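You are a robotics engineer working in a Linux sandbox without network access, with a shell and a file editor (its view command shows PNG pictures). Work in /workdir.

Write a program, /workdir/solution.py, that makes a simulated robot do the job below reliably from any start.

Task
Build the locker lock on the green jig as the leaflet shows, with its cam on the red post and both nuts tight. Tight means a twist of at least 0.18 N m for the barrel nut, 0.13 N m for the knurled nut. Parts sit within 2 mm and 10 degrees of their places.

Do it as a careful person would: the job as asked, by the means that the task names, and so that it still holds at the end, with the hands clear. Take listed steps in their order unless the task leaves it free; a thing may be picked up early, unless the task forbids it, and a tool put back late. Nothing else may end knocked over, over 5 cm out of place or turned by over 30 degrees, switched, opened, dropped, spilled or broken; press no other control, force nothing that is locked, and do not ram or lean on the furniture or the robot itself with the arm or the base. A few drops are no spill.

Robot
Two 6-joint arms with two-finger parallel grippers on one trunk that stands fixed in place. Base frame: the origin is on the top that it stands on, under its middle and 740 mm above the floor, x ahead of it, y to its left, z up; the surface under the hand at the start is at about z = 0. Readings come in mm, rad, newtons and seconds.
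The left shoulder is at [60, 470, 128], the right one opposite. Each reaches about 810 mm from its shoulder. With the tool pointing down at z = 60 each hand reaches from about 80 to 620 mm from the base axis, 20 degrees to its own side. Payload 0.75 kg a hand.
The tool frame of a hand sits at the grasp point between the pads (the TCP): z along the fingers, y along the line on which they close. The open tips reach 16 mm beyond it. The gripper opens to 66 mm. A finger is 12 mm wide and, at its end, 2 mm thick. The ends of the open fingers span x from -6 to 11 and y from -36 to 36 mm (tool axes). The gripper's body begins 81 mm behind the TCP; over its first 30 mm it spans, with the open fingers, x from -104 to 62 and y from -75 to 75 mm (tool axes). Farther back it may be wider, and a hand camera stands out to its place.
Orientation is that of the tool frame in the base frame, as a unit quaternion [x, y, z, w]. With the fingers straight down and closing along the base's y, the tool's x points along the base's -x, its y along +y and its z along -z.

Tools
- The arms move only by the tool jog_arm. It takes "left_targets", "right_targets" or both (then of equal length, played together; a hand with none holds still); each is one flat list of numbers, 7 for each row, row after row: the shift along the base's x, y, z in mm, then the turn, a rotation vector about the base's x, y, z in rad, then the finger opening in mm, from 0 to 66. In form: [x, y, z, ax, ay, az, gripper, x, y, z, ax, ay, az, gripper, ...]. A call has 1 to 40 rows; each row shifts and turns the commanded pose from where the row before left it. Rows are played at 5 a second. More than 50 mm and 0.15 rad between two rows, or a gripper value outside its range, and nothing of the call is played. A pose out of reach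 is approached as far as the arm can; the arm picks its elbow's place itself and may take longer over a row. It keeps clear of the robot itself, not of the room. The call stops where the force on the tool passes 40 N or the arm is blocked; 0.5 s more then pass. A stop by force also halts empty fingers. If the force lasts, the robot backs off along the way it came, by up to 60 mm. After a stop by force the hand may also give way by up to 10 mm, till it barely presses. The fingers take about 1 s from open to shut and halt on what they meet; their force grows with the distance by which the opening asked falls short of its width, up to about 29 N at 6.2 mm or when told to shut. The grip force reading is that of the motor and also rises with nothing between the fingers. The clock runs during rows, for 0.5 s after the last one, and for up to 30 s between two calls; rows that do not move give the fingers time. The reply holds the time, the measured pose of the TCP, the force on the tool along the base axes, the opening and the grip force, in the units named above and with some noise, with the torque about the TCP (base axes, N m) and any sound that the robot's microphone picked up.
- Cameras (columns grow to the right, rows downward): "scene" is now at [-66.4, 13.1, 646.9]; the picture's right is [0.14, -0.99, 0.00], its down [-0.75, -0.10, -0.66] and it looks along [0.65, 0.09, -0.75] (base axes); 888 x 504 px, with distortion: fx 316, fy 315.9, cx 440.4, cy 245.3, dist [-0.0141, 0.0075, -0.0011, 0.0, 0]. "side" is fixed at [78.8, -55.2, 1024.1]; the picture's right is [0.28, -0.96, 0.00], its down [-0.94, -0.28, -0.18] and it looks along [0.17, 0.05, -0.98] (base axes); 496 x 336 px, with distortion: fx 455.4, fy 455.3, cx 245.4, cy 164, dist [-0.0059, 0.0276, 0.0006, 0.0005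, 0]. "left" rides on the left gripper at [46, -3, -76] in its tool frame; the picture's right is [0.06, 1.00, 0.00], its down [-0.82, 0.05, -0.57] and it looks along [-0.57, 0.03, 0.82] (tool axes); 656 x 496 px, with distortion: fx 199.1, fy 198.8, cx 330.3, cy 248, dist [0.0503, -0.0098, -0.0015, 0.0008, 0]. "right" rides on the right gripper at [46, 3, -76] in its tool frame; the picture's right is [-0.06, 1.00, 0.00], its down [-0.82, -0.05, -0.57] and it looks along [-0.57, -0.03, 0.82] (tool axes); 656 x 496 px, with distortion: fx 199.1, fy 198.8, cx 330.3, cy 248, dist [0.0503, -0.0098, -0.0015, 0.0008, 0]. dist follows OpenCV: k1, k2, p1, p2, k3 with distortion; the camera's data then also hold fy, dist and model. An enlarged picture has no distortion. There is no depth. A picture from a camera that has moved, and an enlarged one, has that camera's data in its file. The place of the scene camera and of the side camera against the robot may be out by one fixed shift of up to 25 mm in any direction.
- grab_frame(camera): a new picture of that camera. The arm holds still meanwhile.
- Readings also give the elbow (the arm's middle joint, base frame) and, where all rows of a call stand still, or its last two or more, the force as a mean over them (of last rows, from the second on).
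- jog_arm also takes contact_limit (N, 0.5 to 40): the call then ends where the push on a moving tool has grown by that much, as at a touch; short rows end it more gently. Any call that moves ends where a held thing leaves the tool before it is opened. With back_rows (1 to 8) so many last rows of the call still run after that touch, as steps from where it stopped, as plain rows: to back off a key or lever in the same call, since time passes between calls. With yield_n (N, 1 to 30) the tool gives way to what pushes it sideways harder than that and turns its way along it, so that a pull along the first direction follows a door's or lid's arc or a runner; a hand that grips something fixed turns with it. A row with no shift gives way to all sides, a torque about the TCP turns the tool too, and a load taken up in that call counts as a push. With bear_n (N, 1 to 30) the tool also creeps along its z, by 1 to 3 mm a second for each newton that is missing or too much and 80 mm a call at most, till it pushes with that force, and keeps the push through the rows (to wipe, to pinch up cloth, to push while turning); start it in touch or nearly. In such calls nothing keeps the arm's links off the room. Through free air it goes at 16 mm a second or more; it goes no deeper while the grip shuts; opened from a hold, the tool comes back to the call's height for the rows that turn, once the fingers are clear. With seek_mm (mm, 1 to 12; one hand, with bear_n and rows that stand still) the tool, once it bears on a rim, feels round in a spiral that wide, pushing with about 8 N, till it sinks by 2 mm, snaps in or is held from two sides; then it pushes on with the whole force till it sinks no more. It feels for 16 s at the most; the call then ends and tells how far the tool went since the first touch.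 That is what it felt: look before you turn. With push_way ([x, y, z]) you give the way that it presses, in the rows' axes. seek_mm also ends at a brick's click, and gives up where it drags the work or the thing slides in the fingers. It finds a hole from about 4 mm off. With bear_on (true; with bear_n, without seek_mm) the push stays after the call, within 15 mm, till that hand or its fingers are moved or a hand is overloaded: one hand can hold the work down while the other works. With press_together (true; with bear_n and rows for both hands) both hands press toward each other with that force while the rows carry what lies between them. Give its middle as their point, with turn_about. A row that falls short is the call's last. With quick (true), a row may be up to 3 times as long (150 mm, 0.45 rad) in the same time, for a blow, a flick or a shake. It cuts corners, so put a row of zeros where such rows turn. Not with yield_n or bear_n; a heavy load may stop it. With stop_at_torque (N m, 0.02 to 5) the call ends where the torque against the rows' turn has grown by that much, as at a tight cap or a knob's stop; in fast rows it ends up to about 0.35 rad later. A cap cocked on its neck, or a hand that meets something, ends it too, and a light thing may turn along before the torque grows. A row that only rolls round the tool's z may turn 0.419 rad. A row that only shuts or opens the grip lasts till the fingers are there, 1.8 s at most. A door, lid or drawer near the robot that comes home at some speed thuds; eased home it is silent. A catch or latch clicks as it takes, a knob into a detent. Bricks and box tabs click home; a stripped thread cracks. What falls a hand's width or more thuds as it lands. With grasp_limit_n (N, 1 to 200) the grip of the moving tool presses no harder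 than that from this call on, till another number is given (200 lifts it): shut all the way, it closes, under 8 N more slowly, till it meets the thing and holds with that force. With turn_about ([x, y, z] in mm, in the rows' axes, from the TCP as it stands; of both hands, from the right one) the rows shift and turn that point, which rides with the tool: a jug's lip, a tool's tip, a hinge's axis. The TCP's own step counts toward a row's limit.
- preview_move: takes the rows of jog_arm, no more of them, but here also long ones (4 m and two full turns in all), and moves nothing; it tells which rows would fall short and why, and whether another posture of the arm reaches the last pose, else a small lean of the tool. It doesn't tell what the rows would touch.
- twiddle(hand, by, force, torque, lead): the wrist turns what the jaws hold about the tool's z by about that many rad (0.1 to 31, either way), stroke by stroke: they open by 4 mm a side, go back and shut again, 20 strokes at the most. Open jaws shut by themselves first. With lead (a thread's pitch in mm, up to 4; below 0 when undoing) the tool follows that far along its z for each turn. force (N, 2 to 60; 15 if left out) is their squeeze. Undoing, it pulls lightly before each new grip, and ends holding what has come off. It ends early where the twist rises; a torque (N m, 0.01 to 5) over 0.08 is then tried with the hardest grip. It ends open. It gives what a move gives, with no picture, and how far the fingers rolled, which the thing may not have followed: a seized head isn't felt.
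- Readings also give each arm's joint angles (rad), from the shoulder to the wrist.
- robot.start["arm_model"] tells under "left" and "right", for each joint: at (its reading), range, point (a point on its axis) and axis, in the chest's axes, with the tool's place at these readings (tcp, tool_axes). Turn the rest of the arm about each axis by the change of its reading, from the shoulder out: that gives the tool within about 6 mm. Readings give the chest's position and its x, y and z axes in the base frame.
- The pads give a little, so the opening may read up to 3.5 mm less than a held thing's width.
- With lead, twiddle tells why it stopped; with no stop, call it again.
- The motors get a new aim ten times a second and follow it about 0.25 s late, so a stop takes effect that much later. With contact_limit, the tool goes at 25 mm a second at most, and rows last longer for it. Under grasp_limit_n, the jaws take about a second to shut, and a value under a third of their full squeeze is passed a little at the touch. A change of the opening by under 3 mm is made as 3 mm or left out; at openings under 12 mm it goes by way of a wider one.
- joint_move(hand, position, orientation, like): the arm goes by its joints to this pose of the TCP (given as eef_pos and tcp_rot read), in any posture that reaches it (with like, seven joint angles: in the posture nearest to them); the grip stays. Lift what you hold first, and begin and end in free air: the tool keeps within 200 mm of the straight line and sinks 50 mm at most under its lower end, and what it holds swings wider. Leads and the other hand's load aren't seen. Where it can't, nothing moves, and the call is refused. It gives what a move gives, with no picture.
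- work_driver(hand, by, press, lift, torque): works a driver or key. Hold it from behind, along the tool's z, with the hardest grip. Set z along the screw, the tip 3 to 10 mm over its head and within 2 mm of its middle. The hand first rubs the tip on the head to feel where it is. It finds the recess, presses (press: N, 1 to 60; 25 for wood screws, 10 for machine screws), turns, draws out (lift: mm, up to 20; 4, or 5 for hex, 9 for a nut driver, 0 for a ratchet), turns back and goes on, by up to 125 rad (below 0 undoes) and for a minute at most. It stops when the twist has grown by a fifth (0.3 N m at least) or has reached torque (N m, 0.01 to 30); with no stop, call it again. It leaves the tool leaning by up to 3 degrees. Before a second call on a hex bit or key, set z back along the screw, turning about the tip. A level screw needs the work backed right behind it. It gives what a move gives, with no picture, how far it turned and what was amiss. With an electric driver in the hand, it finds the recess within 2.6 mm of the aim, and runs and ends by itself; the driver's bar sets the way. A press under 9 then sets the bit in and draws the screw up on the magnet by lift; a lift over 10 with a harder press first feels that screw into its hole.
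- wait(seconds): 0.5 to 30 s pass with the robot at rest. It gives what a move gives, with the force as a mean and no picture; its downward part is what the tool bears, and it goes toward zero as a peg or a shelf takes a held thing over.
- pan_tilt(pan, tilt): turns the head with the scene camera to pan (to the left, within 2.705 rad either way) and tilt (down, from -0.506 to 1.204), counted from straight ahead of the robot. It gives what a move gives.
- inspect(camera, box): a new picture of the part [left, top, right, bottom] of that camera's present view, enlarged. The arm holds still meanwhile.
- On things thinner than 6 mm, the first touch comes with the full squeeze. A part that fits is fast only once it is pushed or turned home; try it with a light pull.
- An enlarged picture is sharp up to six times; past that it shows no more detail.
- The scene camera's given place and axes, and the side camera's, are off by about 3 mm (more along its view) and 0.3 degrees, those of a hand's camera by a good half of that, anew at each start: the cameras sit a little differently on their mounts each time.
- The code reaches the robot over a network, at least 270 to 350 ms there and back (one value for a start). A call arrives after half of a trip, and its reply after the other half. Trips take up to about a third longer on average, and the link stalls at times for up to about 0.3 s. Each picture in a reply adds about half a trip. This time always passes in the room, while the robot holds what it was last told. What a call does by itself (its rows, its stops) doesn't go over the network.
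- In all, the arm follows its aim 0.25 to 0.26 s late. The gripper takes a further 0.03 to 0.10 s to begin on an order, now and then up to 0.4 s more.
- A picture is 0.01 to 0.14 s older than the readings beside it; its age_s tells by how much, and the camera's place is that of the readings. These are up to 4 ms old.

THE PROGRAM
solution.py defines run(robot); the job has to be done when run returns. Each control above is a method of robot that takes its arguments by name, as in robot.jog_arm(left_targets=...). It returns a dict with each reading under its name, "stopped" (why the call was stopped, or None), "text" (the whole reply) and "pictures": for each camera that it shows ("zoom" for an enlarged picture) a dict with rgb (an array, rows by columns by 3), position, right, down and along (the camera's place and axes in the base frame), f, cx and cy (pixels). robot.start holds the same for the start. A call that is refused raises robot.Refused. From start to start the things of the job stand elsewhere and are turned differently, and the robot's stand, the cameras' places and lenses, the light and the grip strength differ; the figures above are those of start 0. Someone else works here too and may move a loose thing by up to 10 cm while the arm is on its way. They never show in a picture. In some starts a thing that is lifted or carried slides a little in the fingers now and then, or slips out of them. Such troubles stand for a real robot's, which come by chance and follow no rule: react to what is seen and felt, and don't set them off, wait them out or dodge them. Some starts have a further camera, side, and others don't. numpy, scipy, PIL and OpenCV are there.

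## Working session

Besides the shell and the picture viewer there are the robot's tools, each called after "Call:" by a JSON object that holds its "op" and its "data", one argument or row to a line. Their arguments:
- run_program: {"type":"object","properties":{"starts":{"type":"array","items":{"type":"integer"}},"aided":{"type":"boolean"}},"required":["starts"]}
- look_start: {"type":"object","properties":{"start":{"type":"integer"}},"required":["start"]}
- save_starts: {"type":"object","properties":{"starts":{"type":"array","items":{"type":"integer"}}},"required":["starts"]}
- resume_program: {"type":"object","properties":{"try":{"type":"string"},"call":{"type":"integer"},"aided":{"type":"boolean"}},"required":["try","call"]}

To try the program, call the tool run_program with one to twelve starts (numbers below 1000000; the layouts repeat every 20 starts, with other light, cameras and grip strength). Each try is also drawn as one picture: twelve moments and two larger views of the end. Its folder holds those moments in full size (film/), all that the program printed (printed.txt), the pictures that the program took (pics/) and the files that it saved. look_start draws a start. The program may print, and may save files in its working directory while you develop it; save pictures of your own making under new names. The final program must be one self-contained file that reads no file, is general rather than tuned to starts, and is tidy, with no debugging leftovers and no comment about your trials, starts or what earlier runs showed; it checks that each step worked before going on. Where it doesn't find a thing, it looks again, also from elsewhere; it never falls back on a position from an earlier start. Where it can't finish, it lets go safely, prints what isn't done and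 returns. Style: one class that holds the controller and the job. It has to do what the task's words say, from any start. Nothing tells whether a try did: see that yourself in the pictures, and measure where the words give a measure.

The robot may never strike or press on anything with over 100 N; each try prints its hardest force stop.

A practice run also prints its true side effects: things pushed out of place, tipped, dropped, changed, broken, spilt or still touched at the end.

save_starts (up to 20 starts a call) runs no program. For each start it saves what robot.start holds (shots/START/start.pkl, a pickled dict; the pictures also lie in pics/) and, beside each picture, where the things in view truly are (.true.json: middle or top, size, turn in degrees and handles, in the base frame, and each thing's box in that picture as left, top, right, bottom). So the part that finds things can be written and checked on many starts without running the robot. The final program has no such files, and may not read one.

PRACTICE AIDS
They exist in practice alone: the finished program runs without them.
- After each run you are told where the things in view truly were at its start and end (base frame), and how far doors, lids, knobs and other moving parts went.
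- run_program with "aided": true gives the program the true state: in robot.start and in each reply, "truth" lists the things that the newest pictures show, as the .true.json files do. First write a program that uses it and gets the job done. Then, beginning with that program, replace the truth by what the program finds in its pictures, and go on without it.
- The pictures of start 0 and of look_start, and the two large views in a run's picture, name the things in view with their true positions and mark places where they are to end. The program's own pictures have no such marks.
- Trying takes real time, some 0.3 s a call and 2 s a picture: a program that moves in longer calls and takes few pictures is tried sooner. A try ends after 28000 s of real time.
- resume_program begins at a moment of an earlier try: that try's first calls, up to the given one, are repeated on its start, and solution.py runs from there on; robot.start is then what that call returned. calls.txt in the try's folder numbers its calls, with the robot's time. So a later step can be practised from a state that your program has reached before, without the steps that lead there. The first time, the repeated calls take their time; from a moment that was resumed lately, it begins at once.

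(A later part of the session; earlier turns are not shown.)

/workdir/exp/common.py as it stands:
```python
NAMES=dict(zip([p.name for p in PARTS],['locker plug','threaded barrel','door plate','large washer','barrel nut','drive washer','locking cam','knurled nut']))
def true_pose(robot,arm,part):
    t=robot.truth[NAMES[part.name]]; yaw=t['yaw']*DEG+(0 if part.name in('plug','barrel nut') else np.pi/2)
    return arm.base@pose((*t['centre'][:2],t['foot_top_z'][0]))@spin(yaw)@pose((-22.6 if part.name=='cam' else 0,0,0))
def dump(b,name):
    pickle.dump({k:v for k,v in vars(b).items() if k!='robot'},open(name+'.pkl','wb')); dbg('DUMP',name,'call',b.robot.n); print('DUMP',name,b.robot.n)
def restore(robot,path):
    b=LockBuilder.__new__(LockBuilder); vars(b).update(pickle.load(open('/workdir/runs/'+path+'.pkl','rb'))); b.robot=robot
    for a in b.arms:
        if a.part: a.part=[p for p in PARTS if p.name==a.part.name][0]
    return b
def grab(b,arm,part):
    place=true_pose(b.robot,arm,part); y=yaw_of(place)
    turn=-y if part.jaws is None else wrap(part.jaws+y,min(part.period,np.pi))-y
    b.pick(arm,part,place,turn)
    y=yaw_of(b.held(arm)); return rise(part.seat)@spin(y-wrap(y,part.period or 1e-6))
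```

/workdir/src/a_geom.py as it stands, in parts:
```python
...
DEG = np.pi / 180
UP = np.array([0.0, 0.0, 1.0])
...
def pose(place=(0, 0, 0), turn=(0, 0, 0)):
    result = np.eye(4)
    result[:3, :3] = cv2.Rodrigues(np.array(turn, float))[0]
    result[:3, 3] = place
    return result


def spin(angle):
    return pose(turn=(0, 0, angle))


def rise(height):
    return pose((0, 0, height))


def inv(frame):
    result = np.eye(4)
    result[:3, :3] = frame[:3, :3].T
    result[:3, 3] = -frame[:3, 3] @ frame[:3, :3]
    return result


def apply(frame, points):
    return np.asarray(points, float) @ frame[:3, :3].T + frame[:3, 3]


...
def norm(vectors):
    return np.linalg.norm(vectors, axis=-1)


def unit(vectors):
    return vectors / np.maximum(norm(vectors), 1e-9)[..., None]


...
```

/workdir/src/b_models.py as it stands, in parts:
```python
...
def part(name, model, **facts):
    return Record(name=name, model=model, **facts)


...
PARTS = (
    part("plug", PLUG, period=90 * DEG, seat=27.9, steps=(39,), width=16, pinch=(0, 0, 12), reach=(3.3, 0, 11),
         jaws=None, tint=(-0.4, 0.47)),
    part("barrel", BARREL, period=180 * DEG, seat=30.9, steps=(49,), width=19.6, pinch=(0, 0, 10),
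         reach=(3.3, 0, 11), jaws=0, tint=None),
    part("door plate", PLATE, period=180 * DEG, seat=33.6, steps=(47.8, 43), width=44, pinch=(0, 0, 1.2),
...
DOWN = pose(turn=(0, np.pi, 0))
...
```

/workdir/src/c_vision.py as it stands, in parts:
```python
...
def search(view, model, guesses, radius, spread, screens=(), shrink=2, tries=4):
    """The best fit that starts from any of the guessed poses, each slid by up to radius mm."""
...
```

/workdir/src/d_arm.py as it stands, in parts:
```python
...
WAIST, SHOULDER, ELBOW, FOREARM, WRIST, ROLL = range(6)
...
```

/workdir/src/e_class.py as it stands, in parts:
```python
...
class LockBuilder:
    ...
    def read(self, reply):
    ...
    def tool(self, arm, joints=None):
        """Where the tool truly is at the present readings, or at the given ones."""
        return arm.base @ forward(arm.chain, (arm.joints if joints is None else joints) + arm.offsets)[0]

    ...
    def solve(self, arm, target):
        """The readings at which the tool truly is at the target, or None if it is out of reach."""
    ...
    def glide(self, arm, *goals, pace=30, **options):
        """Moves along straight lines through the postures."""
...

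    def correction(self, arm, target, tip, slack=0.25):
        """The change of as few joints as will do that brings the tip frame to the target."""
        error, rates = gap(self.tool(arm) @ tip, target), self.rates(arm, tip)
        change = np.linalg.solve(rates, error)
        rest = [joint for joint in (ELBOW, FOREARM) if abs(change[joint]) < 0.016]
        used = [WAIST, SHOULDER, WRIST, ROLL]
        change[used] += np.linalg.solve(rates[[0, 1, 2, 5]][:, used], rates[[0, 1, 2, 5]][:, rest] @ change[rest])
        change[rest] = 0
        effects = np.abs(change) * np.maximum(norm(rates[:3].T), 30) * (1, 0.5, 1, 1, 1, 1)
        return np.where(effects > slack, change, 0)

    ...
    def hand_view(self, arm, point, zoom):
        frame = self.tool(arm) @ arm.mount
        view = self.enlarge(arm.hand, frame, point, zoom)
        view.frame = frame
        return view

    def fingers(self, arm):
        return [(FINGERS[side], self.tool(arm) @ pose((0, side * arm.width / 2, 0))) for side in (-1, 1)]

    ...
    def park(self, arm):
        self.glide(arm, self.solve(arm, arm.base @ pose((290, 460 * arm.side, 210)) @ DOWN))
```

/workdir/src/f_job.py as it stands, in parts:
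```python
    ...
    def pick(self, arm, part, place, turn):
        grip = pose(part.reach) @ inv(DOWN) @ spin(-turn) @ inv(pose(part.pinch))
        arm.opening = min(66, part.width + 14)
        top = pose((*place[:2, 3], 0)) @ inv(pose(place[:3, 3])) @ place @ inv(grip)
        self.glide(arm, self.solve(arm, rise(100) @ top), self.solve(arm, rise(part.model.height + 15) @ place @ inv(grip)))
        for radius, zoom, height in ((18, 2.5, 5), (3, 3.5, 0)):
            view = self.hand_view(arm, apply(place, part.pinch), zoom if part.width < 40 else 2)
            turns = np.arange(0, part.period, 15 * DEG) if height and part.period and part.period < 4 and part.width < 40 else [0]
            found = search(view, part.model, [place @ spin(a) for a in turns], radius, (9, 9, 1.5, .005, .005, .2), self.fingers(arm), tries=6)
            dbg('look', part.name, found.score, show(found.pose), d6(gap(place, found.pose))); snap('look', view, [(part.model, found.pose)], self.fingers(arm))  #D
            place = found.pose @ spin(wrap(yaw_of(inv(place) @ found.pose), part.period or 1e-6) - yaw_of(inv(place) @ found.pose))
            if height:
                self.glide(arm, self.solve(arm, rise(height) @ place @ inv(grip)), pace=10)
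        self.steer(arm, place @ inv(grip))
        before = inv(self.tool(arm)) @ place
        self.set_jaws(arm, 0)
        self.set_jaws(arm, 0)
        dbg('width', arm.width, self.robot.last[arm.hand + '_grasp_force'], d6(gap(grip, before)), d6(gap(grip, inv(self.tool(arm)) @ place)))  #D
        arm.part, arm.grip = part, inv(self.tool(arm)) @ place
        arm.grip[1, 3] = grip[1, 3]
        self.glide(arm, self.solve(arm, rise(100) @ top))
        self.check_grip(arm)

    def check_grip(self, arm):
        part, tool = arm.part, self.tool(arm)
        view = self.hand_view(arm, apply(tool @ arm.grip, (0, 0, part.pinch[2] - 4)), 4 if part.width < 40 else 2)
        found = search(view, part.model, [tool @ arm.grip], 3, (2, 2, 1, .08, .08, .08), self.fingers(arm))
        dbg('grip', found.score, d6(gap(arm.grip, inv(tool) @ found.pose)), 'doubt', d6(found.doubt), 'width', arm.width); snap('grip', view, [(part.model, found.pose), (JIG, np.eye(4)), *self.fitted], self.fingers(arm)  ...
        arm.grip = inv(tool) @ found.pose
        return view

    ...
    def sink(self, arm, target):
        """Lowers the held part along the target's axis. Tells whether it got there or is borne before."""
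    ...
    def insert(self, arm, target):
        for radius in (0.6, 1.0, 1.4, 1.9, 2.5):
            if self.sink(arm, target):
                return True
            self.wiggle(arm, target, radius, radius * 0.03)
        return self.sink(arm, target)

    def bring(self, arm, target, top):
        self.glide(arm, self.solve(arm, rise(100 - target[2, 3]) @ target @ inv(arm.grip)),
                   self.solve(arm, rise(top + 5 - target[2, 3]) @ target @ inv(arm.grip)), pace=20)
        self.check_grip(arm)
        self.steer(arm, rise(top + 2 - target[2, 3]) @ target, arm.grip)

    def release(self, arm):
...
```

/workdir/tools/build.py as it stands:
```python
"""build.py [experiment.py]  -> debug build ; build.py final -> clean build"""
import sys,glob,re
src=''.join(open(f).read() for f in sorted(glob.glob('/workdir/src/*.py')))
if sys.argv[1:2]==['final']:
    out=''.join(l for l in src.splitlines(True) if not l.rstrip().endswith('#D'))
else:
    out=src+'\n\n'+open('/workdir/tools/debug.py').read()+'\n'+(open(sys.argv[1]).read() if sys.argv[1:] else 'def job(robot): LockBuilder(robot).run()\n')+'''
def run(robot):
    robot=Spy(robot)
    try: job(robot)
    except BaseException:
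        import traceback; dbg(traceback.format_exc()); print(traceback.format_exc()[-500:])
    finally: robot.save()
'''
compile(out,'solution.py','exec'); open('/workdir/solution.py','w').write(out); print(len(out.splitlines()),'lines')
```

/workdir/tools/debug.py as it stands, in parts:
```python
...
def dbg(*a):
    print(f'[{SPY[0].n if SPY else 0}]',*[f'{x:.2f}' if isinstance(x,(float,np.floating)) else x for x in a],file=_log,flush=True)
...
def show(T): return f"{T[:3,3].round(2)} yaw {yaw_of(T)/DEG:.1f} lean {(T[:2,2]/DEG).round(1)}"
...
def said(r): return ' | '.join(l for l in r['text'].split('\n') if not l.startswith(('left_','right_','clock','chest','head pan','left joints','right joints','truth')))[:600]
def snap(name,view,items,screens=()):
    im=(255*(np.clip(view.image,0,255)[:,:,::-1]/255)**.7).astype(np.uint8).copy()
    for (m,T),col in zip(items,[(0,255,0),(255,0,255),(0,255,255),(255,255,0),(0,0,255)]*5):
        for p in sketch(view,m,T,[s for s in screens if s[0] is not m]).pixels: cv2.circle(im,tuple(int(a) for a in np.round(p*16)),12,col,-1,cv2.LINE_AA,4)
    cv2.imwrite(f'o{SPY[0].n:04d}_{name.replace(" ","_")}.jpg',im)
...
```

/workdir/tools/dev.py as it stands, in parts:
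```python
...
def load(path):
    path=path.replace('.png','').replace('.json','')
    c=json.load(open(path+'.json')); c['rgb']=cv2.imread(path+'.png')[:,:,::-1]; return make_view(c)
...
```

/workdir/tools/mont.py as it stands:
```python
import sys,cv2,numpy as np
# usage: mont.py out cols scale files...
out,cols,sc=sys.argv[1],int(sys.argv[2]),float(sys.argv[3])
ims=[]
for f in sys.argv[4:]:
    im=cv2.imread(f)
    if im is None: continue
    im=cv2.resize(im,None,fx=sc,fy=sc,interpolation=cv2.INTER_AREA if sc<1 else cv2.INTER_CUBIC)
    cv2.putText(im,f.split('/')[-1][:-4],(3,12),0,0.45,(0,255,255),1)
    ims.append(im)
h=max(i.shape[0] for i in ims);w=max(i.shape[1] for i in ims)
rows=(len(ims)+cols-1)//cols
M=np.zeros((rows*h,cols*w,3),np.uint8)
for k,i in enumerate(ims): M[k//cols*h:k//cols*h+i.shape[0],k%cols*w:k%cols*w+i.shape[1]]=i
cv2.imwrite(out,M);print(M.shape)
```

View /tmp/a.png

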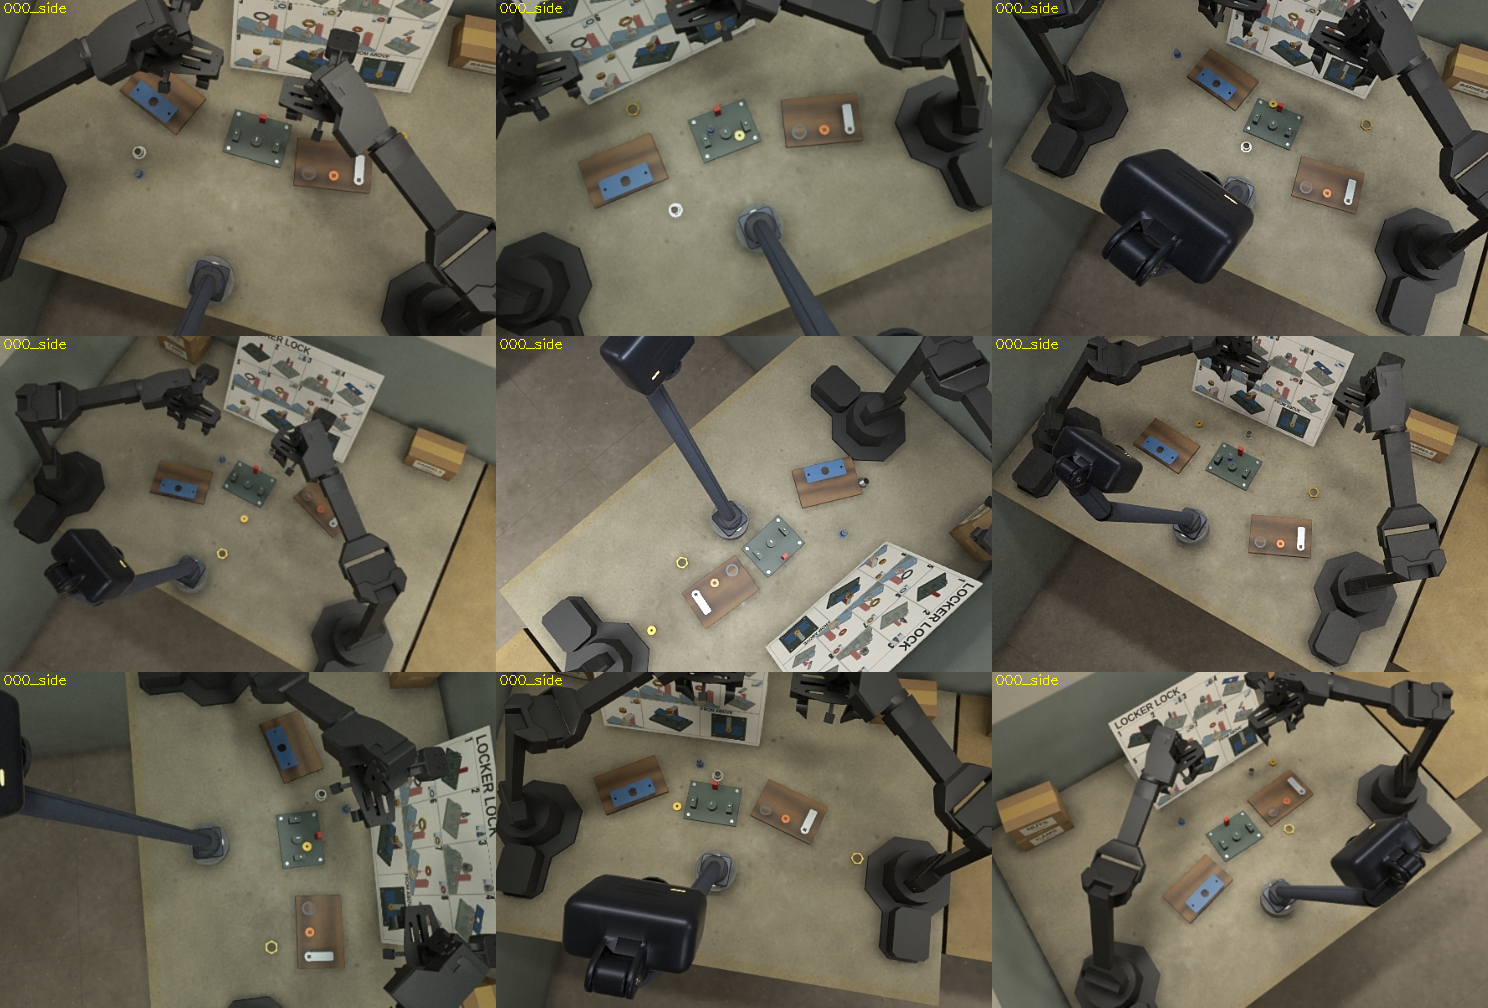

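```bash
cd /workdir && cat > /tmp/t.py <<'E'
import sys; sys.path.insert(0,'/workdir/tools')
from dev import *
for s in range(20):
    T={}
    C=[]
    for f in glob.glob(f'shots/{s}/pics/*.true.json'):
        j=json.load(open(f)); j=j if isinstance(j,list) else j.get('things',j)
        for t in j:
            T[t['name']]=t
            if 'carton' in t['name']: C.append(tuple(t['centre']))
    print(s,sorted(set(C)))
    out=[]
    for n in ['locker plug','threaded barrel','door plate','large washer','barrel nut','drive washer','locking cam','knurled nut']:
        if n in T:
            c=np.array(T[n]['centre']); out.append(f"{n.split()[-1][:4]}({c[0]:.0f},{c[1]:.0f})L{np.hypot(c[0]-60,c[1]-470):.0f}R{np.hypot(c[0]-60,c[1]+470):.0f}")
    print('    ',' '.join(out))
print(T.keys())
E
python /tmp/t.py; python tools/mont.py /tmp/a.png 3 0.55 $(for s in 0 1 2 3 4 5 9 12 13 16 17 19; do echo shots/$s/pics/000_scene.png; done)
```

```text
0 []
     plug(173,222)L273R701 barr(219,237)L282R725 plat(337,238)L361R760 wash(277,-140)L647R395 nut(420,-125)L695R499 wash(287,-194)L702R357 cam(315,-245)L759R340 nut(421,-323)L871R390
1 [(570.0, 424.0, 98.0), (570.0, 430.0, 33.0)]
     plug(236,18)L485R519 barr(101,151)L322R622 plat(196,226)L279R709 wash(158,-158)L636R327 nut(345,162)L420R693 wash(143,-211)L686R272 cam(146,-269)L744R219 nut(200,-36)L525R456
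2 []
     plug(274,178)L362R682 barr(333,132)L434R661 plat(190,248)L257R730 wash(297,-84)L603R453 nut(161,-293)L770R204 wash(304,-139)L656R411 cam(329,-191)L714R388 nut(143,10)L467R487
3 [(570.0, -460.0, 33.0), (570.0, 424.0, 98.0)]
     plug(249,88)L426R589 barr(420,270)L412R823 plat(180,202)L294R683 wash(273,-172)L676R366 nut(353,-48)L595R514 wash(253,-224)L720R313 cam(251,-282)L776R268 nut(271,33)L485R545
4 [(470.0, -725.0, 33.0), (470.0, -410.0, 33.0), (470.0, 474.0, 98.0), (470.0, 480.0, 33.0)]
     plug(16,181)L292R652 barr(80,347)L125R817 plat(91,253)L219R724 wash(110,-120)L592R354 nut(188,-49)L535R440 wash(110,-175)L647R299 cam(128,-230)L703R249 nut(-18,-135)L610R344
5 [(520.0, -460.0, 33.0), (520.0, 424.0, 98.0)]
     plug(214,135)L369R624 barr(190,356)L173R836 plat(151,161)L322R638 wash(179,-179)L660R314 nut(247,-115)L614R401 wash(176,-234)L713R263 cam(191,-290)L771R223 nut(-9,-120)L594R357
6 []
     plug(362,57)L512R607 barr(365,160)L435R700 plat(146,244)L242R719 wash(204,-144)L631R356 nut(348,-51)L595R508 wash(207,-199)L685R308 cam(228,-253)L742R274 nut(338,-104)L638R460
7 [(570.0, -460.0, 33.0), (570.0, 424.0, 98.0)]
     plug(217,144)L362R634 barr(296,-91)L609R446 plat(180,196)L299R677 wash(87,-186)L657R285 nut(314,-174)L692R390 wash(111,-235)L707R240 cam(152,-277)L753R214 nut(343,-294)L815R333
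8 [(670.0, 424.0, 98.0), (670.0, 430.0, 33.0)]
     plug(410,69)L532R643 barr(226,-14)L512R485 plat(307,190)L373R705 wash(340,-133)L665R438 nut(177,90)L398R572 wash(328,-186)L709R390 cam(333,-244)L764R354 nut(200,-76)L564R418
9 [(570.0, 424.0, 98.0), (570.0, 430.0, 33.0)]
     plug(208,322)L209R806 barr(283,45)L480R561 plat(242,200)L326R694 wash(119,-116)L589R359 nut(128,-168)L642R310 wash(105,-169)L641R304 cam(110,-227)L699R248 nut(298,-382)L885R254
10 [(570.0, 424.0, 98.0), (570.0, 430.0, 33.0)]
     plug(308,320)L290R828 barr(135,32)L444R508 plat(262,176)L357R677 wash(94,-152)L623R320 nut(323,-240)L757R349 wash(101,-207)L678R266 cam(127,-259)L732R221 nut(273,12)L505R527
11 []
     plug(356,103)L471R645 barr(452,-20)L628R597 plat(203,166)L336R652 wash(368,-184)L723R420 nut(97,-47)L518R425 wash(349,-236)L763R372 cam(348,-294)L816R338 nut(219,-51)L545R448
12 [(470.0, -725.0, 33.0), (470.0, -410.0, 33.0), (470.0, 474.0, 98.0), (470.0, 480.0, 33.0)]
     plug(227,200)L317R690 barr(166,340)L168R817 plat(72,281)L189R751 wash(99,-83)L554R389 nut(-5,-166)L639R311 wash(93,-138)L609R334 cam(105,-195)L667R279 nut(72,-334)L804R137
13 [(570.0, -460.0, 33.0)]
     plug(238,9)L494R511 barr(337,0)L546R546 plat(159,202)L286R679 wash(55,-187)L657R283 nut(262,-250)L748R299 wash(77,-237)L707R234 cam(116,-280)L752R198 nut(296,150)L398R663
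14 [(570.0, -460.0, 33.0)]
     plug(350,53)L508R598 barr(292,95)L441R611 plat(208,224)L287R710 wash(220,-178)L667R333 nut(122,-258)L731R221 wash(214,-233)L720R283 cam(228,-289)L777R247 nut(237,-31)L531R473
15 [(520.0, -410.0, 33.0)]
     plug(276,92)L435R602 barr(251,40)L471R545 plat(167,245)L249R723 wash(177,-97)L579R391 nut(91,-341)L812R133 wash(160,-149)L627R336 cam(161,-207)L684R282 nut(151,129)L353R606
16 [(570.0, 424.0, 98.0)]
     plug(349,94)L474R634 barr(368,-171)L711R429 plat(126,157)L320R630 wash(218,-140)L630R366 nut(151,-152)L629R331 wash(222,-195)L684R319 cam(244,-249)L742R288 nut(357,-246)L775R372
17 []
     plug(117,144)L331R617 barr(388,263)L388R803 plat(299,233)L337R743 wash(275,-163)L669R375 nut(401,85)L514R651 wash(299,-212)L723R352 cam(341,-253)L776R355 nut(179,65)L422R548
18 [(620.0, -410.0, 33.0)]
     plug(225,116)L391R609 barr(421,-28)L615R571 plat(138,226)L256R700 wash(222,-77)L570R425 nut(316,-290)L802R313 wash(219,-132)L623R374 cam(235,-188)L681R332 nut(339,-61)L600R495
19 []
     plug(213,232)L283R718 barr(407,145)L475R706 plat(126,171)L306R644 wash(313,-136)L657R419 nut(200,-210)L694R295 wash(294,-188)L698R366 cam(293,-246)L753R323 nut(121,-2)L476R472
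dict_keys(['locker plug', 'threaded barrel', 'door plate', 'large washer', 'drive washer', 'locking cam', 'barrel nut', 'knurled nut', 'washer board', 'locker parts board', 'leaflet'])
(1108, 1464, 3)
```

View /tmp/a.png

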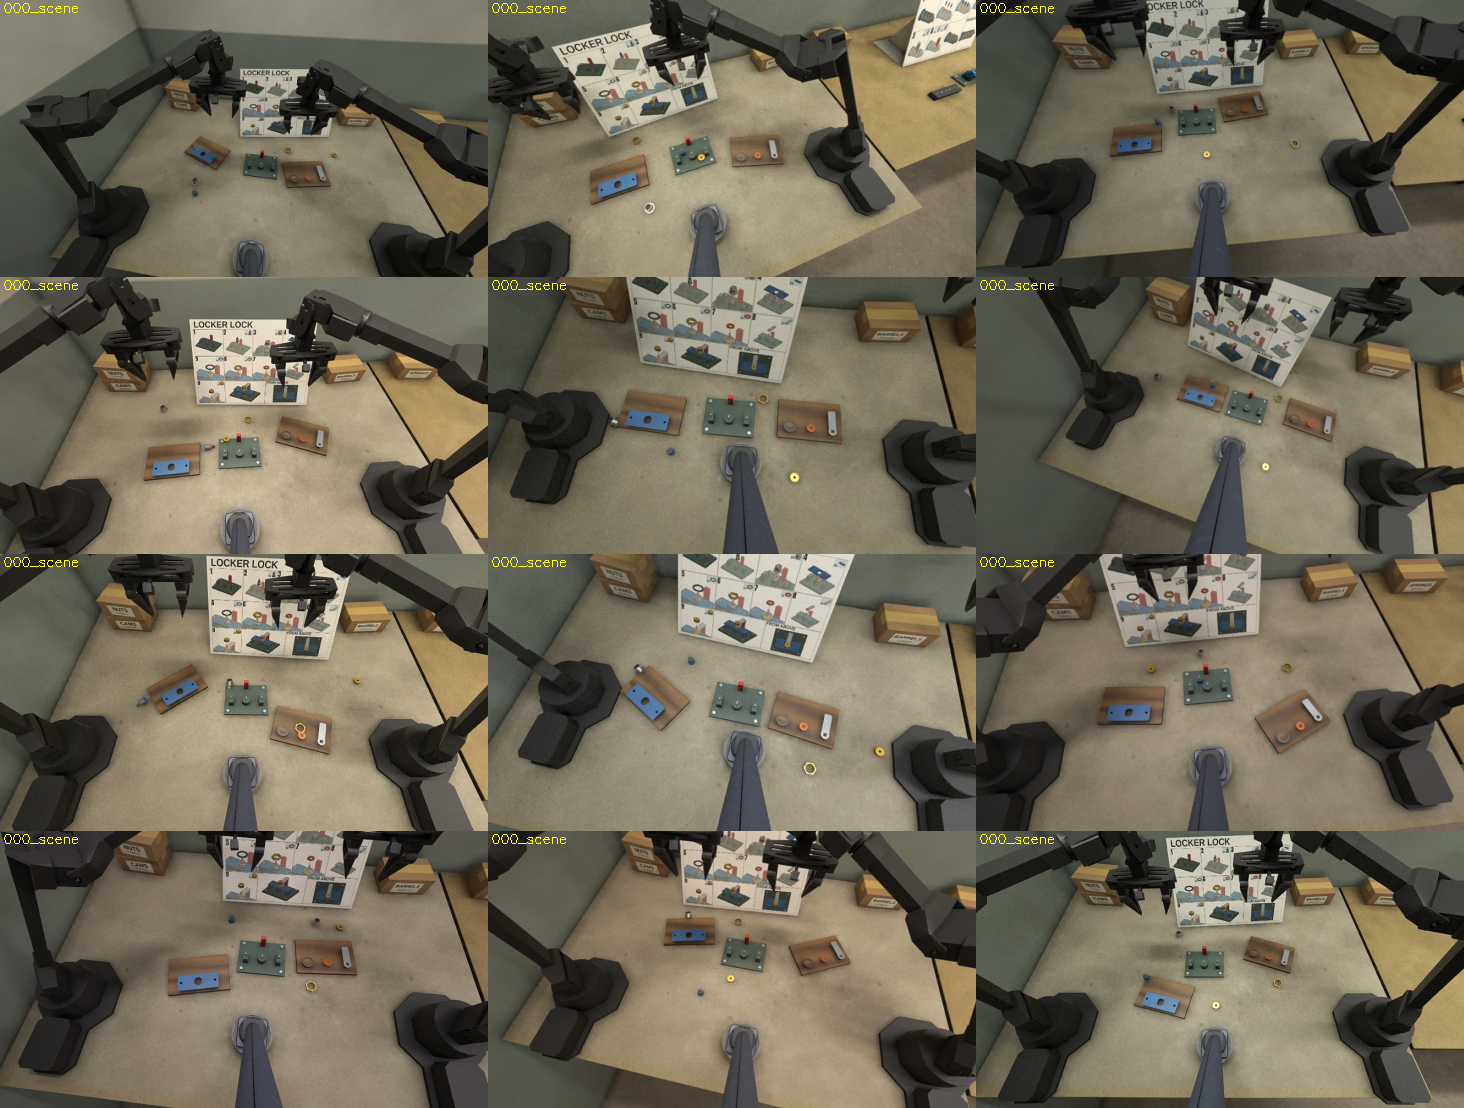

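```bash
cd /workdir && tail -8 runs/012_start16/calls.txt | cut -c1-150
python - <<'E'
import re
s=open('/workdir/src/e_class.py').read()
s=s.replace('''    def correction(self''','''    def travel(self, arm, goal, pace=30):
        """Swings the tool high up, on an arc about the waist, to the posture."""
        hub = apply(arm.base, arm.chain.points[WAIST])
        ends = []
        for joints in (arm.joints, goal):
            frame = self.tool(arm, joints)
            out = (frame[:3, 3] - hub) * (1, 1, 0)
            frame[:3, 3] += unit(out) * max(0, 285 - norm(out)) + UP * max(0, self.CRUISE - frame[2, 3])
            ends.append(self.solve(arm, frame))
        self.glide(arm, *np.linspace(*ends, 5), goal, pace=pace)

    def correction(self''')
s=s.replace("self.glide(arm, self.solve(arm, arm.base @ pose((290, 460 * arm.side, 210)) @ DOWN))","self.travel(arm, self.solve(arm, arm.base @ pose((345, 470 * arm.side, 170)) @ DOWN))")
open('/workdir/src/e_class.py','w').write(s)
s=open('/workdir/src/f_job.py').read()
s=s.replace("self.glide(arm, self.solve(arm, rise(100) @ top), self.solve(arm, rise(part.model.height + 15) @ place @ inv(grip)))","self.travel(arm, self.solve(arm, rise(part.model.height + 15) @ place @ inv(grip)))")
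open('/workdir/src/f_job.py','w').write(s)
E
cat > exp/e4.py <<'E'
exec(open('/workdir/exp/common.py').read())
def job(robot):
    b=restore(robot,'012_start16/in1'); L,R=b.arms
    robot.truth={t['name']:t for t in pickle.load(open('/workdir/runs/011_start16/log.pkl','rb'))[0][2]['truth']}
    b.release(R)
    b.glide(L,b.solve(L,L.base@pose((345,470,170))@DOWN))
    for a,i in ((L,2),(R,3),(R,4)):
        if i<4: b.park(L if a is R else R)
        robot.grab_frame(camera='scene')
        T=grab(b,a,PARTS[i]); b.bring(a,T,63); b.glide(a,b.solve(a,rise(PARTS[i].steps[0]+5-T[2,3])@T@inv(a.grip)),pace=4); b.check_grip(a); dump(b,f'over{i}')
        ok=b.insert(a,T) if i<4 else b.sink(a,T); b.check_grip(a); dump(b,f'in{i}')
        if i<4: b.release(a)
E
python tools/build.py exp/e4.py
```

```text
82 139.9 s jog_arm
83 140.2 s inspect
84 142.0 s jog_arm
85 143.7 s jog_arm
86 144.0 s inspect
87 145.8 s jog_arm
88 151.3 s jog_arm
89 153.4 s jog_arm
931 lines
```

Call:
{"op": "resume_program", "data": {
  "try": "012_start16",
  "call": 83,
  "aided": true
}}

```text
start 16: the program ran to its end; ended at 298 s after 111 calls; force stops 0; side effects: cl nut is still touched; picture: runs/013_start16/film.png
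truly, at the start (base frame, mm): locker plug middle [349.0, 94.0, 17.0], turned 71.0 degrees; threaded barrel middle [368.0, -171.0, 9.0], turned -136.0 degrees; door plate middle [126.0, 157.0, 21.0], turned -78.0 degrees; large washer middle [218.0, -140.0, 20.0], turned -86.0 degrees; drive washer middle [222.0, -195.0, 20.0], turned -86.0 degrees; locking cam middle [244.0, -249.0, 21.0], turned -86.0 degrees; barrel nut middle [151.0, -152.0, 4.0], turned 40.0 degrees; knurled nut middle [357.0, -246.0, 5.0], turned -51.0 degrees; leaflet middle [525.0, -75.0, 133.0], turned -88.0 degrees; washer board middle [248.0, -193.0, 10.0], turned -86.0 degrees; locker parts board middle [154.0, 163.0, 10.0], turned -78.0 degrees; sealed carton middle [570.0, 424.0, 98.0], turned -99.0 degrees
truly, at the end (base frame, mm): locker plug middle [215.0, -10.0, 45.0], turned 89.0 degrees; threaded barrel middle [215.0, -10.0, 40.0], turned -95.0 degrees; door plate middle [215.0, -10.0, 35.0], turned -90.0 degrees; large washer middle [215.0, -10.0, 38.0], turned -74.0 degrees; drive washer middle [222.0, -195.0, 20.0], turned -86.0 degrees; locking cam middle [244.0, -249.0, 21.0], turned -86.0 degrees; barrel nut middle [215.0, -10.0, 50.0], turned 60.0 degrees; knurled nut middle [357.0, -246.0, 5.0], turned -51.0 degrees; locker parts board middle [154.0, 163.0, 10.0], turned -78.0 degrees; washer board middle [248.0, -193.0, 10.0], turned -86.0 degrees; sealed carton middle [570.0, 424.0, 98.0], turned -99.0 degrees; sealed carton middle [570.0, 430.0, 33.0], turned -94.0 degrees; leaflet middle [525.0, -75.0, 133.0], turned -88.0 degrees
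DUMP over2 22
DUMP in2 37
DUMP over3 58
DUMP in3 83
DUMP over4 104
DUMP in4 111
```

```bash
cd /workdir && cat $(tools/last)/debug.txt | cut -c1-200; ls $(tools/last)
```

```text
[2]   glide 2 [ 0.12 -0.43 -2.01 -0.37  0.04  0.04] [ 1. -2.  2. -0. -1.  0.]
[3] released 0.71 [ 0.23  0.69 30.89] yaw -0.1 lean [-0.7  0.2]
[4]   glide 2 [-0.45 -0.48 -0.69 -0.12  0.02 -0.05] [ 1. -2.  2. -0. -1.  0.]
[5]   glide 3 [-0.28  0.11 -2.48 -0.06  0.18 -0.09] [ 0. -0.  1. -1. -1.  1.]
[6]   glide 26 [ 0.77 -0.18  2.75  0.07 -0.49  0.26] [ 1. -1.  3. -0. -1.  1.]
[8]   glide 20 [-0.09 -1.59  0.84 -0.04 -0.05 -0.14] [ 0. -1.  2. -1. -1.  1.]
[9] look door plate 0.84 [-88.07 166.73  20.31] yaw 12.3 lean [-0.  -0.1] [ 0.68 -1.4   0.31  0.11 -0.01  0.31]
[10]   glide 2 [ 0.18 -1.7   0.1  -0.14 -0.03 -0.11] [ 0. -1.  2. -1. -1.  1.]
[11] look door plate 0.84 [-88.18 166.54  20.32] yaw 12.4 lean [-0.  -0.1] [-0.11 -0.19  0.02  0.01 -0.03  0.05]
[12]   steer [ 0. 16.  0.  0.  0.  0.] [-1. -0.  1. -1. -3.  1.] [ 0.37 -0.18 -0.13  0.62  0.13 -0.08]
[14] width 43.10 32.60 [ 0.11 -0.33 -0.09  0.01 -0.63 -0.08] [-0.07 -0.   -0.68 -0.1  -0.72 -0.17]
[15]   glide 3 [-0.37  1.69 -0.45  0.25  0.05  0.1 ] [ 0. -1.  2. -0. -1.  1.]
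[16] grip 0.82 [-0.05  0.03 -0.03 -0.18 -0.08  0.06] doubt [0.04 0.07 0.11 0.18 0.58 0.06] width 43.10
[17]   glide 12 [ 0.34 -1.21  1.63 -0.52 -0.15  0.2 ] [ 0. -0.  2. -1. -1.  1.]
[18] grip 0.79 [ 0.07 -0.04 -0.05  0.13  0.03  0.  ] doubt [0.04 0.08 0.12 0.15 0.59 0.06] width 43.10
[19]   steer [0. 9. 0. 0. 4. 0.] [-0. -3.  1. -0. -2.  0.] [ 0.08 -0.3   1.12 -0.    0.12  0.19]
[20]   steer [0. 2. 0. 0. 0. 0.] [-0.  0.  0.  0.  1. -0.] [-0.04  0.13 -0.14  0.2   0.2   0.2 ]
[21]   glide 4 [ 0.84 -1.12  1.36 -0.31 -0.15  0.11] [ 0.  0.  2. -0. -0.  0.]
[22] grip 0.78 [-0.02  0.02 -0.02  0.05 -0.01 -0.01] doubt [0.04 0.08 0.12 0.14 0.59 0.06] width 43.10
[22] DUMP over2 call 22
[23]   sink [1. 4. 0. 0. 5. 0.] [ 0.32  0.86 51.59] yaw 0.1 lean [ 0.1 -0.4] -1.80
[24]   sink [ 1.  4.  0.  0. -5.  0.] [-1.02  0.26 49.46] yaw -0.1 lean [ 0.  -0.5] 2.10
[25]   sink [-2.  4.  0.  0. -4.  0.] [-0.53 -0.88 49.08] yaw 0.1 lean [-0.  -0.3] 2.90
[26]   sink [-2.  4.  0.  0.  2.  0.] [ 0.06 -0.66 48.46] yaw 0.1 lean [ 0.  -0.3] 1.60
[27]   sink [0. 4. 0. 0. 2. 0.] [-0.49  1.27 46.  ] yaw 0.1 lean [ 0.2 -1. ] -2.80
[28]   sink [  0.  -7.  19.   0. -29.   0.] [ 0.39 -1.11 43.26] yaw 0.1 lean [-0.1 -0.2] -0.70
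[29]   sink [0. 4. 0. 0. 4. 0.] [ 0.06  0.66 41.89] yaw 0.1 lean [ 0.  -0.6] -1.60
[30]   sink [ 1.  4.  0.  0. -4.  0.] [-0.21 -0.13 41.08] yaw 0.1 lean [-0.1 -0.5] 3.10
[31]   sink [ 0.  4.  0.  0. -1.  0.] [-0.23 -0.5  40.17] yaw 0.0 lean [-0.1 -0.5] 3.30
[32]   sink [ -1.  -6.  17.   0. -19.   0.] [ 0.42 -0.39 37.28] yaw 0.0 lean [-0.2 -0.3] 0.30
[33]   sink [1. 4. 0. 0. 0. 0.] [-0.12  0.33 34.7 ] yaw 0.1 lean [-0.  -0.5] -2.10
[34]   sink [ 0.  3.  0.  0. -3.  0.] [-0.11  0.21 34.48] yaw 0.1 lean [-0.  -0.6] 2.00
[35]   sink [ 0.  3.  0.  0. -2.  0.] [-0.02  0.03 34.49] yaw 0.1 lean [-0.  -0.5] 2.30
[36]   wiggle 0.60 [ 0.08 -0.41 33.97] yaw -0.1 lean [-0.1 -0.5] 4.50
[37] grip 0.59 [-0.11 -0.04 -0.06 -0.16 -0.32  0.02] doubt [0.04 0.09 0.13 0.16 0.64 0.07] width 43.10
[37] DUMP in2 call 37
[39]   glide 2 [ 0.07  0.89 -3.48  0.59  0.09 -0.07] [ 0. -0.  2. -0. -1.  1.]
[40] released 0.75 [ 0.06 -0.44 33.85] yaw -0.2 lean [-0.3 -0.2]
[41]   glide 2 [-0.44  1.34 -4.22  0.47  0.16  0.11] [ 0. -1.  2. -0. -0.  0.]
[42]   glide 22 [ 1.95 -1.03  2.64 -0.1  -0.69 -0.03] [-0. -0.  2. -0. -0.  0.]
[44]   glide 24 [ 1.13  1.28  0.23  0.08 -0.21 -0.22] [ 1. -1.  3. -0. -1.  0.]
[45] look large washer 0.80 [   4.47 -130.2    19.45] yaw 3.4 lean [-0.1 -0. ] [-7.35  3.57  0.45  0.02 -0.15  0.01]
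[46]   glide 2 [ 0.95  1.02 -0.12  0.05  0.04 -0.21] [ 1. -2.  4. -0. -1.  0.]
[47] look large washer 0.83 [   4.13 -130.3    19.09] yaw 3.2 lean [-0.2  0. ] [-0.34 -0.1  -0.36 -0.02 -0.08 -0.14]
[48]   steer [ 2. 14.  0.  0.  1.  0.] [ 2.  0.  0. -3.  0.  4.] [-0.29 -0.09 -0.11 -0.85  0.39 -0.11]
[50] width 30.70 32.80 [-0.38  0.29 -0.09 -0.85 -0.39 -0.11] [-0.92  0.67 -0.62 -1.04 -0.58 -0.19]
[51]   glide 3 [-0.98  0.27  0.83 -0.06  0.22  0.17] [ 0. -2.  4. -0. -1. -0.]
[52] grip 0.85 [ 0.2   0.2  -0.62 -0.27  0.63 -0.01] doubt [0.08 0.02 0.17 0.29 0.35 4.58] width 30.10
[53]   glide 9 [ 0.05  0.47  1.91  0.11 -0.21 -0.16] [ 0. -2.  4.  0. -2. -1.]
[54] grip 0.83 [-0.01  0.   -0.    0.01 -0.03  0.  ] doubt [0.08 0.02 0.16 0.3  0.33 4.58] width 30.10
[55]   steer [ 0. 10.  0.  0.  0.  0.] [ 0.  2. -0. -0.  4. -1.] [-0.41 -0.85 -0.74 -0.74  0.02 -0.11]
[56]   steer [ 0. -2.  0.  0. -4.  0.] [ 0.  2.  0.  1. -1.  0.] [-0.36  0.21 -0.86 -0.46 -0.04 -0.11]
[57]   glide 3 [-0.55  1.95  1.26  0.36 -0.06 -0.14] [-0. -2.  5.  0. -2. -1.]
[58] grip 0.83 [-0.02  0.    0.04  0.05 -0.13  0.  ] doubt [0.09 0.02 0.17 0.3  0.35 4.58] width 30.00
[58] DUMP over3 call 58
[59]   sink [-2.  4.  0.  0.  7.  0.] [-0.19 -0.64 51.26] yaw 3.5 lean [0.  0.4] -1.00
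[60]   sink [ 0.  4.  0.  0. -5.  0.] [-0.32 -0.84 48.19] yaw 3.5 lean [0.2 0.7] -0.40
[61]   sink [ 0.  4.  0.  0. -6.  0.] [ 0.01  0.22 46.97] yaw 3.5 lean [0.1 0.5] 2.20
[62]   sink [  0.  -6.  16.   0. -21.   0.] [ 0.34  0.32 43.44] yaw 3.6 lean [-0.1  0.2] -1.70
[63]   sink [0. 4. 0. 0. 0. 0.] [ 0.18  0.01 42.83] yaw 3.5 lean [0.  0.3] 3.20
[64]   sink [ 0.  4.  0.  0. -1.  0.] [ 0.15 -0.07 41.06] yaw 3.5 lean [0.1 0.4] 2.10
[65]   sink [ 0.  4.  0.  0. -2.  0.] [ 0.38  0.18 39.77] yaw 3.5 lean [0.1 0.4] 3.30
[66]   sink [1. 4. 0. 0. 0. 0.] [ 0.37  0.27 39.67] yaw 3.5 lean [0.1 0.4] 1.70
[67]   sink [1. 6. 0. 0. 0. 0.] [ 0.38  0.4  39.68] yaw 3.5 lean [0.1 0.4] 4.20
[68]   wiggle 0.60 [ 0.37  0.68 39.89] yaw 3.7 lean [0.2 0.5] 1.70
[69]   sink [  0.  -7.  19.   0. -22.   0.] [ 0.36  0.91 39.72] yaw 3.6 lean [-0.1 -0.1] -0.10
[70]   sink [0. 6. 0. 0. 2. 0.] [ 0.11  0.02 39.64] yaw 3.7 lean [0.  0.2] 0.80
[71]   wiggle 1.00 [-0.1   0.35 39.68] yaw 3.7 lean [0.1 0.3] 2.30
[72]   sink [0. 4. 0. 0. 0. 0.] [-0.21 -0.26 39.78] yaw 3.7 lean [0.1 0.4] 2.50
[73]   sink [ 0.  6.  0.  0. -4.  0.] [-0.03  0.47 39.69] yaw 3.7 lean [0.2 0.4] 2.20
[74]   wiggle 1.40 [-0.05  0.7  39.89] yaw 3.7 lean [0.2 0.4] 6.70
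[75]   sink [ -1.  -5.  16.   0. -18.   0.] [-0.14  0.65 39.71] yaw 3.6 lean [ 0.  -0.3] -0.50
[76]   sink [-1.  6.  0.  0.  0.  0.] [ 0.02  0.66 39.65] yaw 3.7 lean [ 0.1 -0.5] 3.50
[77]   wiggle 1.90 [-0.01  0.34 39.76] yaw 3.7 lean [ 0.2 -0.2] 2.60
[78]   sink [0. 4. 0. 0. 0. 0.] [-0.25  0.06 39.7 ] yaw 3.7 lean [0.3 0.2] 3.00
[79]   sink [-1.  6.  0.  0. -3.  0.] [-0.14  0.26 39.69] yaw 3.7 lean [0.3 0.2] 2.90
[80]   wiggle 2.50 [-0.04  0.03 39.78] yaw 3.4 lean [0.2 0.4] 7.40
[81]   sink [ 0.  4.  0.  0. -2.  0.] [ 0.07  0.11 39.78] yaw 3.5 lean [0.2 0.4] 3.00
[82]   sink [ 0.  6.  0.  0. -2.  0.] [ 0.07  0.2  39.78] yaw 3.6 lean [0.2 0.4] 3.90
[83] grip 0.64 [-0.04  0.01  0.08 -0.11 -0.14  0.  ] doubt [0.08 0.02 0.17 0.34 0.38 4.58] width 30.00
[83] DUMP in3 call 83
[85]   glide 2 [ 0.01 -1.03 -1.46 -0.4   0.05  0.02] [ 0. -2.  5.  0. -2. -1.]
[86] released 0.80 [ 0.27 -0.27 35.72] yaw 3.6 lean [-0.3  0. ]
[87]   glide 2 [-0.21 -0.54  0.27 -0.01 -0.06 -0.13] [-0. -2.  4.  0. -2. -1.]
[89]   glide 12 [-0.83  0.98  0.38  0.28 -0.11  0.17] [-0. -2.  4.  0. -2. -1.]
[90] look barrel nut 0.89 [ -63.36 -141.74    0.25] yaw 40.0 lean [-0.1  0. ] [-8.06  3.29  0.25 -0.03 -0.07  0.59]
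[91]   glide 2 [-0.23  0.67  0.29  0.08  0.03 -0.02] [-0. -2.  4.  0. -2. -1.]
[92] look barrel nut 0.93 [ -63.25 -141.79    0.36] yaw 40.0 lean [-0.1  0.1] [ 0.11 -0.05  0.12 -0.03 -0.    0.02]
[93]   steer [-2. 16.  0.  0. -5.  0.] [ 1.  2.  0. -1. -2.  0.] [-0.04  0.07 -0.62 -0.47  0.14 -0.05]
[95] width 26.00 33.50 [-0.09  0.05 -0.62 -0.44 -0.22 -0.05] [-0.31  0.8  -0.52 -0.72 -0.23  0.05]
[96]   glide 4 [-0.49 -0.13  0.67 -0.1   0.19 -0.03] [-1. -2.  5.  0. -2. -1.]
[97] grip 0.91 [ 0.27  0.2  -0.29  0.35  0.06 -0.02] doubt [0.09 0.03 0.15 0.24 0.24 0.24] width 26.00
[98]   glide 10 [ 1.88 -0.17  0.16  0.18 -0.34 -0.09] [-0. -2.  4.  1. -1. -1.]
[99] grip 0.89 [ 0.08  0.01 -0.06 -0.02  0.04 -0.07] doubt [0.08 0.05 0.15 0.25 0.24 0.23] width 26.00
[100]   steer [4. 7. 0. 0. 0. 0.] [-2. -2.  1. -0. -1.  1.] [ 0.87 -0.17  0.54 -0.09 -0.23  0.04]
[101]   steer [2. 1. 0. 0. 0. 0.] [-1. -1.  0. -0. -1.  0.] [ 0.76 -0.06  0.24 -0.09 -0.25  0.06]
[102]   steer [2. 0. 0. 0. 0. 0.] [ 1.  0. -1. -1.  0. -2.] [-0.11  0.29  0.25 -0.12 -0.29  0.3 ]
[103]   glide 4 [-0.38  0.62  1.03  0.31 -0.25 -0.04] [-0. -1.  4.  1. -1. -2.]
[104] grip 0.91 [-0.05 -0.02  0.06  0.11 -0.04  0.01] doubt [0.08 0.05 0.15 0.25 0.24 0.24] width 26.00
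[104] DUMP over4 call 104
[105]   sink [-1.  4.  0.  0.  1.  0.] [-0.53 -0.76 51.98] yaw 59.9 lean [-0.2  0.3] 0.40
[106]   sink [-1.  4.  0.  0. -6.  0.] [ 0.41 -0.45 50.66] yaw 59.9 lean [-0.3  0.3] 2.60
[107]   sink [ 1.  4.  0.  0. -3.  0.] [-0.55  0.58 49.58] yaw 59.8 lean [-0.3  0.2] 2.70
[108]   sink [-1.  4.  0.  0.  0.  0.] [-0.11  0.08 46.63] yaw 59.8 lean [-0.1  0.5] -0.30
[109]   sink [ 0.  4.  0.  0. -1.  0.] [ 0.01  0.13 46.51] yaw 59.8 lean [-0.1  0.5] 3.20
[110]   sink [ 0.  6.  0.  0. -2.  0.] [ 0.1   0.37 46.5 ] yaw 59.7 lean [-0.1  0.4] 6.30
[111] grip 0.87 [ 0.    0.01  0.01 -0.09 -0.05  0.02] doubt [0.08 0.05 0.15 0.25 0.26 0.24] width 26.00
[111] DUMP in4 call 111
[111] calls 111 real 205 in robot 203
calls.txt
debug.txt
film
film.png
in2.pkl
in3.pkl
in4.pkl
log.pkl
o0003_rel.jpg
o0009_look.jpg
o0011_look.jpg
o0016_grip.jpg
o0018_grip.jpg
o0022_grip.jpg
o0037_grip.jpg
o0040_rel.jpg
o0045_look.jpg
o0047_look.jpg
o0052_grip.jpg
o0054_grip.jpg
o0058_grip.jpg
o0083_grip.jpg
o0086_rel.jpg
o0090_look.jpg
o0092_look.jpg
o0097_grip.jpg
o0099_grip.jpg
o0104_grip.jpg
o0111_grip.jpg
over2.pkl
over3.pkl
over4.pkl
pics
printed.txt
solution.py
```

```bash
cd /workdir && tail -2 runs/013_start16/calls.txt && cat >> exp/common.py <<'E'
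def look_fitted(b,arm,part,z,label=''):
    view=b.hand_view(arm,(0,0,z),4); screens=b.fingers(arm)+b.fitted
    turns=np.arange(0,part.period,10*DEG) if part.period else [0]
    f=search(view,part.model,[rise(z+dz)@spin(a) for a in turns for dz in (-6,-3,0)],3,(1,1,2,.05,.05,.1),screens,tries=8)
    dbg('LOOK',label,f.score,show(f.pose)); snap('fit',view,[(part.model,f.pose),*b.fitted],screens+[(part.model,f.pose)]); return f.pose
def state(b,arm,r,label=''):
    b.read(r); dbg(label,'t',r['clock'],'tool',show(b.tool(arm)@DOWN),'roll',arm.joints[ROLL],'w',arm.width,'F',r[arm.hand+'_force'],'T',r[arm.hand+'_wrist_torque'],'|',said(r))
E
cat > exp/e5.py <<'E'
exec(open('/workdir/exp/common.py').read())
def job(robot):
    b=restore(robot,'013_start16/in4'); L,R=b.arms
    z=46.5
    for by in (1.0,6.28,12,20):
        r=robot.twiddle(hand='right',by=by,force=15,torque=0.25,lead=2.0); state(b,R,r,f'tw{by}')
        z=look_fitted(b,R,PARTS[4],z)[2,3]
E
python tools/build.py exp/e5.py
```

```text
193 297.3 s jog_arm
194 297.6 s inspect
926 lines
```

Call:
{"op": "resume_program", "data": {
  "try": "013_start16",
  "call": 194,
  "aided": true
}}

```text
start 16: the program ran to its end; ended at 311 s after 8 calls; force stops 1, the hardest at 40 N; side effects: cl plug is still touched; picture: runs/014_start16/film.png
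truly, at the start (base frame, mm): locker plug middle [349.0, 94.0, 17.0], turned 71.0 degrees; threaded barrel middle [368.0, -171.0, 9.0], turned -136.0 degrees; door plate middle [126.0, 157.0, 21.0], turned -78.0 degrees; large washer middle [218.0, -140.0, 20.0], turned -86.0 degrees; drive washer middle [222.0, -195.0, 20.0], turned -86.0 degrees; locking cam middle [244.0, -249.0, 21.0], turned -86.0 degrees; barrel nut middle [151.0, -152.0, 4.0], turned 40.0 degrees; knurled nut middle [357.0, -246.0, 5.0], turned -51.0 degrees; leaflet middle [525.0, -75.0, 133.0], turned -88.0 degrees; washer board middle [248.0, -193.0, 10.0], turned -86.0 degrees; locker parts board middle [154.0, 163.0, 10.0], turned -78.0 degrees; sealed carton middle [570.0, 424.0, 98.0], turned -99.0 degrees
truly, at the end (base frame, mm): locker plug middle [215.0, -10.0, 46.0], turned 90.0 degrees; threaded barrel middle [215.0, -11.0, 40.0], turned -88.0 degrees; door plate middle [126.0, 159.0, 21.0], turned -79.0 degrees; large washer middle [214.0, -11.0, 35.0], turned -86.0 degrees; drive washer middle [222.0, -196.0, 20.0], turned -86.0 degrees; locking cam middle [244.0, -249.0, 21.0], turned -86.0 degrees; barrel nut middle [111.0, -100.0, 4.0], turned 53.0 degrees; knurled nut middle [357.0, -246.0, 5.0], turned -51.0 degrees; locker parts board middle [154.0, 163.0, 10.0], turned -78.0 degrees; washer board middle [248.0, -194.0, 10.0], turned -86.0 degrees; sealed carton middle [570.0, 424.0, 98.0], turned -99.0 degrees; sealed carton middle [570.0, 430.0, 33.0], turned -94.0 degrees; leaflet middle [525.0, -75.0, 133.0], turned -88.0 degrees
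```

```bash
cd /workdir && cat $(tools/last)/debug.txt | cut -c1-700; python tools/mont.py /tmp/a.png 2 1 $(tools/last)/o*.jpg
```

```text
[1] tw1.0 t 301.10 tool [ 1.25 -0.36 78.35] yaw 30.0 lean [0.3 0.3] roll 0.73 w 0.00 F [-2.7, -10.9, 4.3] T [0.29, -0.11, 0.01] | stops so far: 1, the hardest at 40 N | fingers rolled: 0.0 | strokes: 0 | stopped: the jaws are shut, and hold nothing
[2] LOOK  0.35 [ 1.53  0.44 40.69] yaw 48.5 lean [-3.3 -2.2]
[3] tw6.28 t 304.30 tool [ 1.25 -0.15 78.35] yaw 30.0 lean [0.3 0.3] roll 0.73 w 0.00 F [-1.1, -5.2, 6.5] T [0.12, -0.02, -0.01] | stops so far: 1, the hardest at 40 N | fingers rolled: 0.0 | strokes: 0 | stopped: the jaws are shut, and hold nothing
[4] LOOK  0.34 [ 1.8   0.42 39.21] yaw 46.6 lean [-2.7 -0.7]
[5] tw12 t 307.30 tool [ 1.05 -0.37 78.45] yaw 30.0 lean [0.4 0.4] roll 0.73 w 0.00 F [-0.5, -4.9, 3.1] T [0.28, -0.05, 0.02] | stops so far: 1, the hardest at 40 N | fingers rolled: 0.0 | strokes: 0 | stopped: the jaws are shut, and hold nothing
[6] LOOK  0.34 [ 1.29  0.42 41.09] yaw 49.1 lean [-3.6 -2.3]
[7] tw20 t 310.40 tool [ 0.94 -0.31 78.45] yaw 30.1 lean [0.3 0.5] roll 0.73 w 0.00 F [0.2, -2.7, 3.6] T [0.24, -0.06, -0.01] | stops so far: 1, the hardest at 40 N | fingers rolled: 0.0 | strokes: 0 | stopped: the jaws are shut, and hold nothing
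[8] LOOK  0.34 [ 0.75 -0.27 36.34] yaw 13.3 lean [-3.1  2.1]
[8] calls 8 real 21 in robot 20
(1004, 1312, 3)
```

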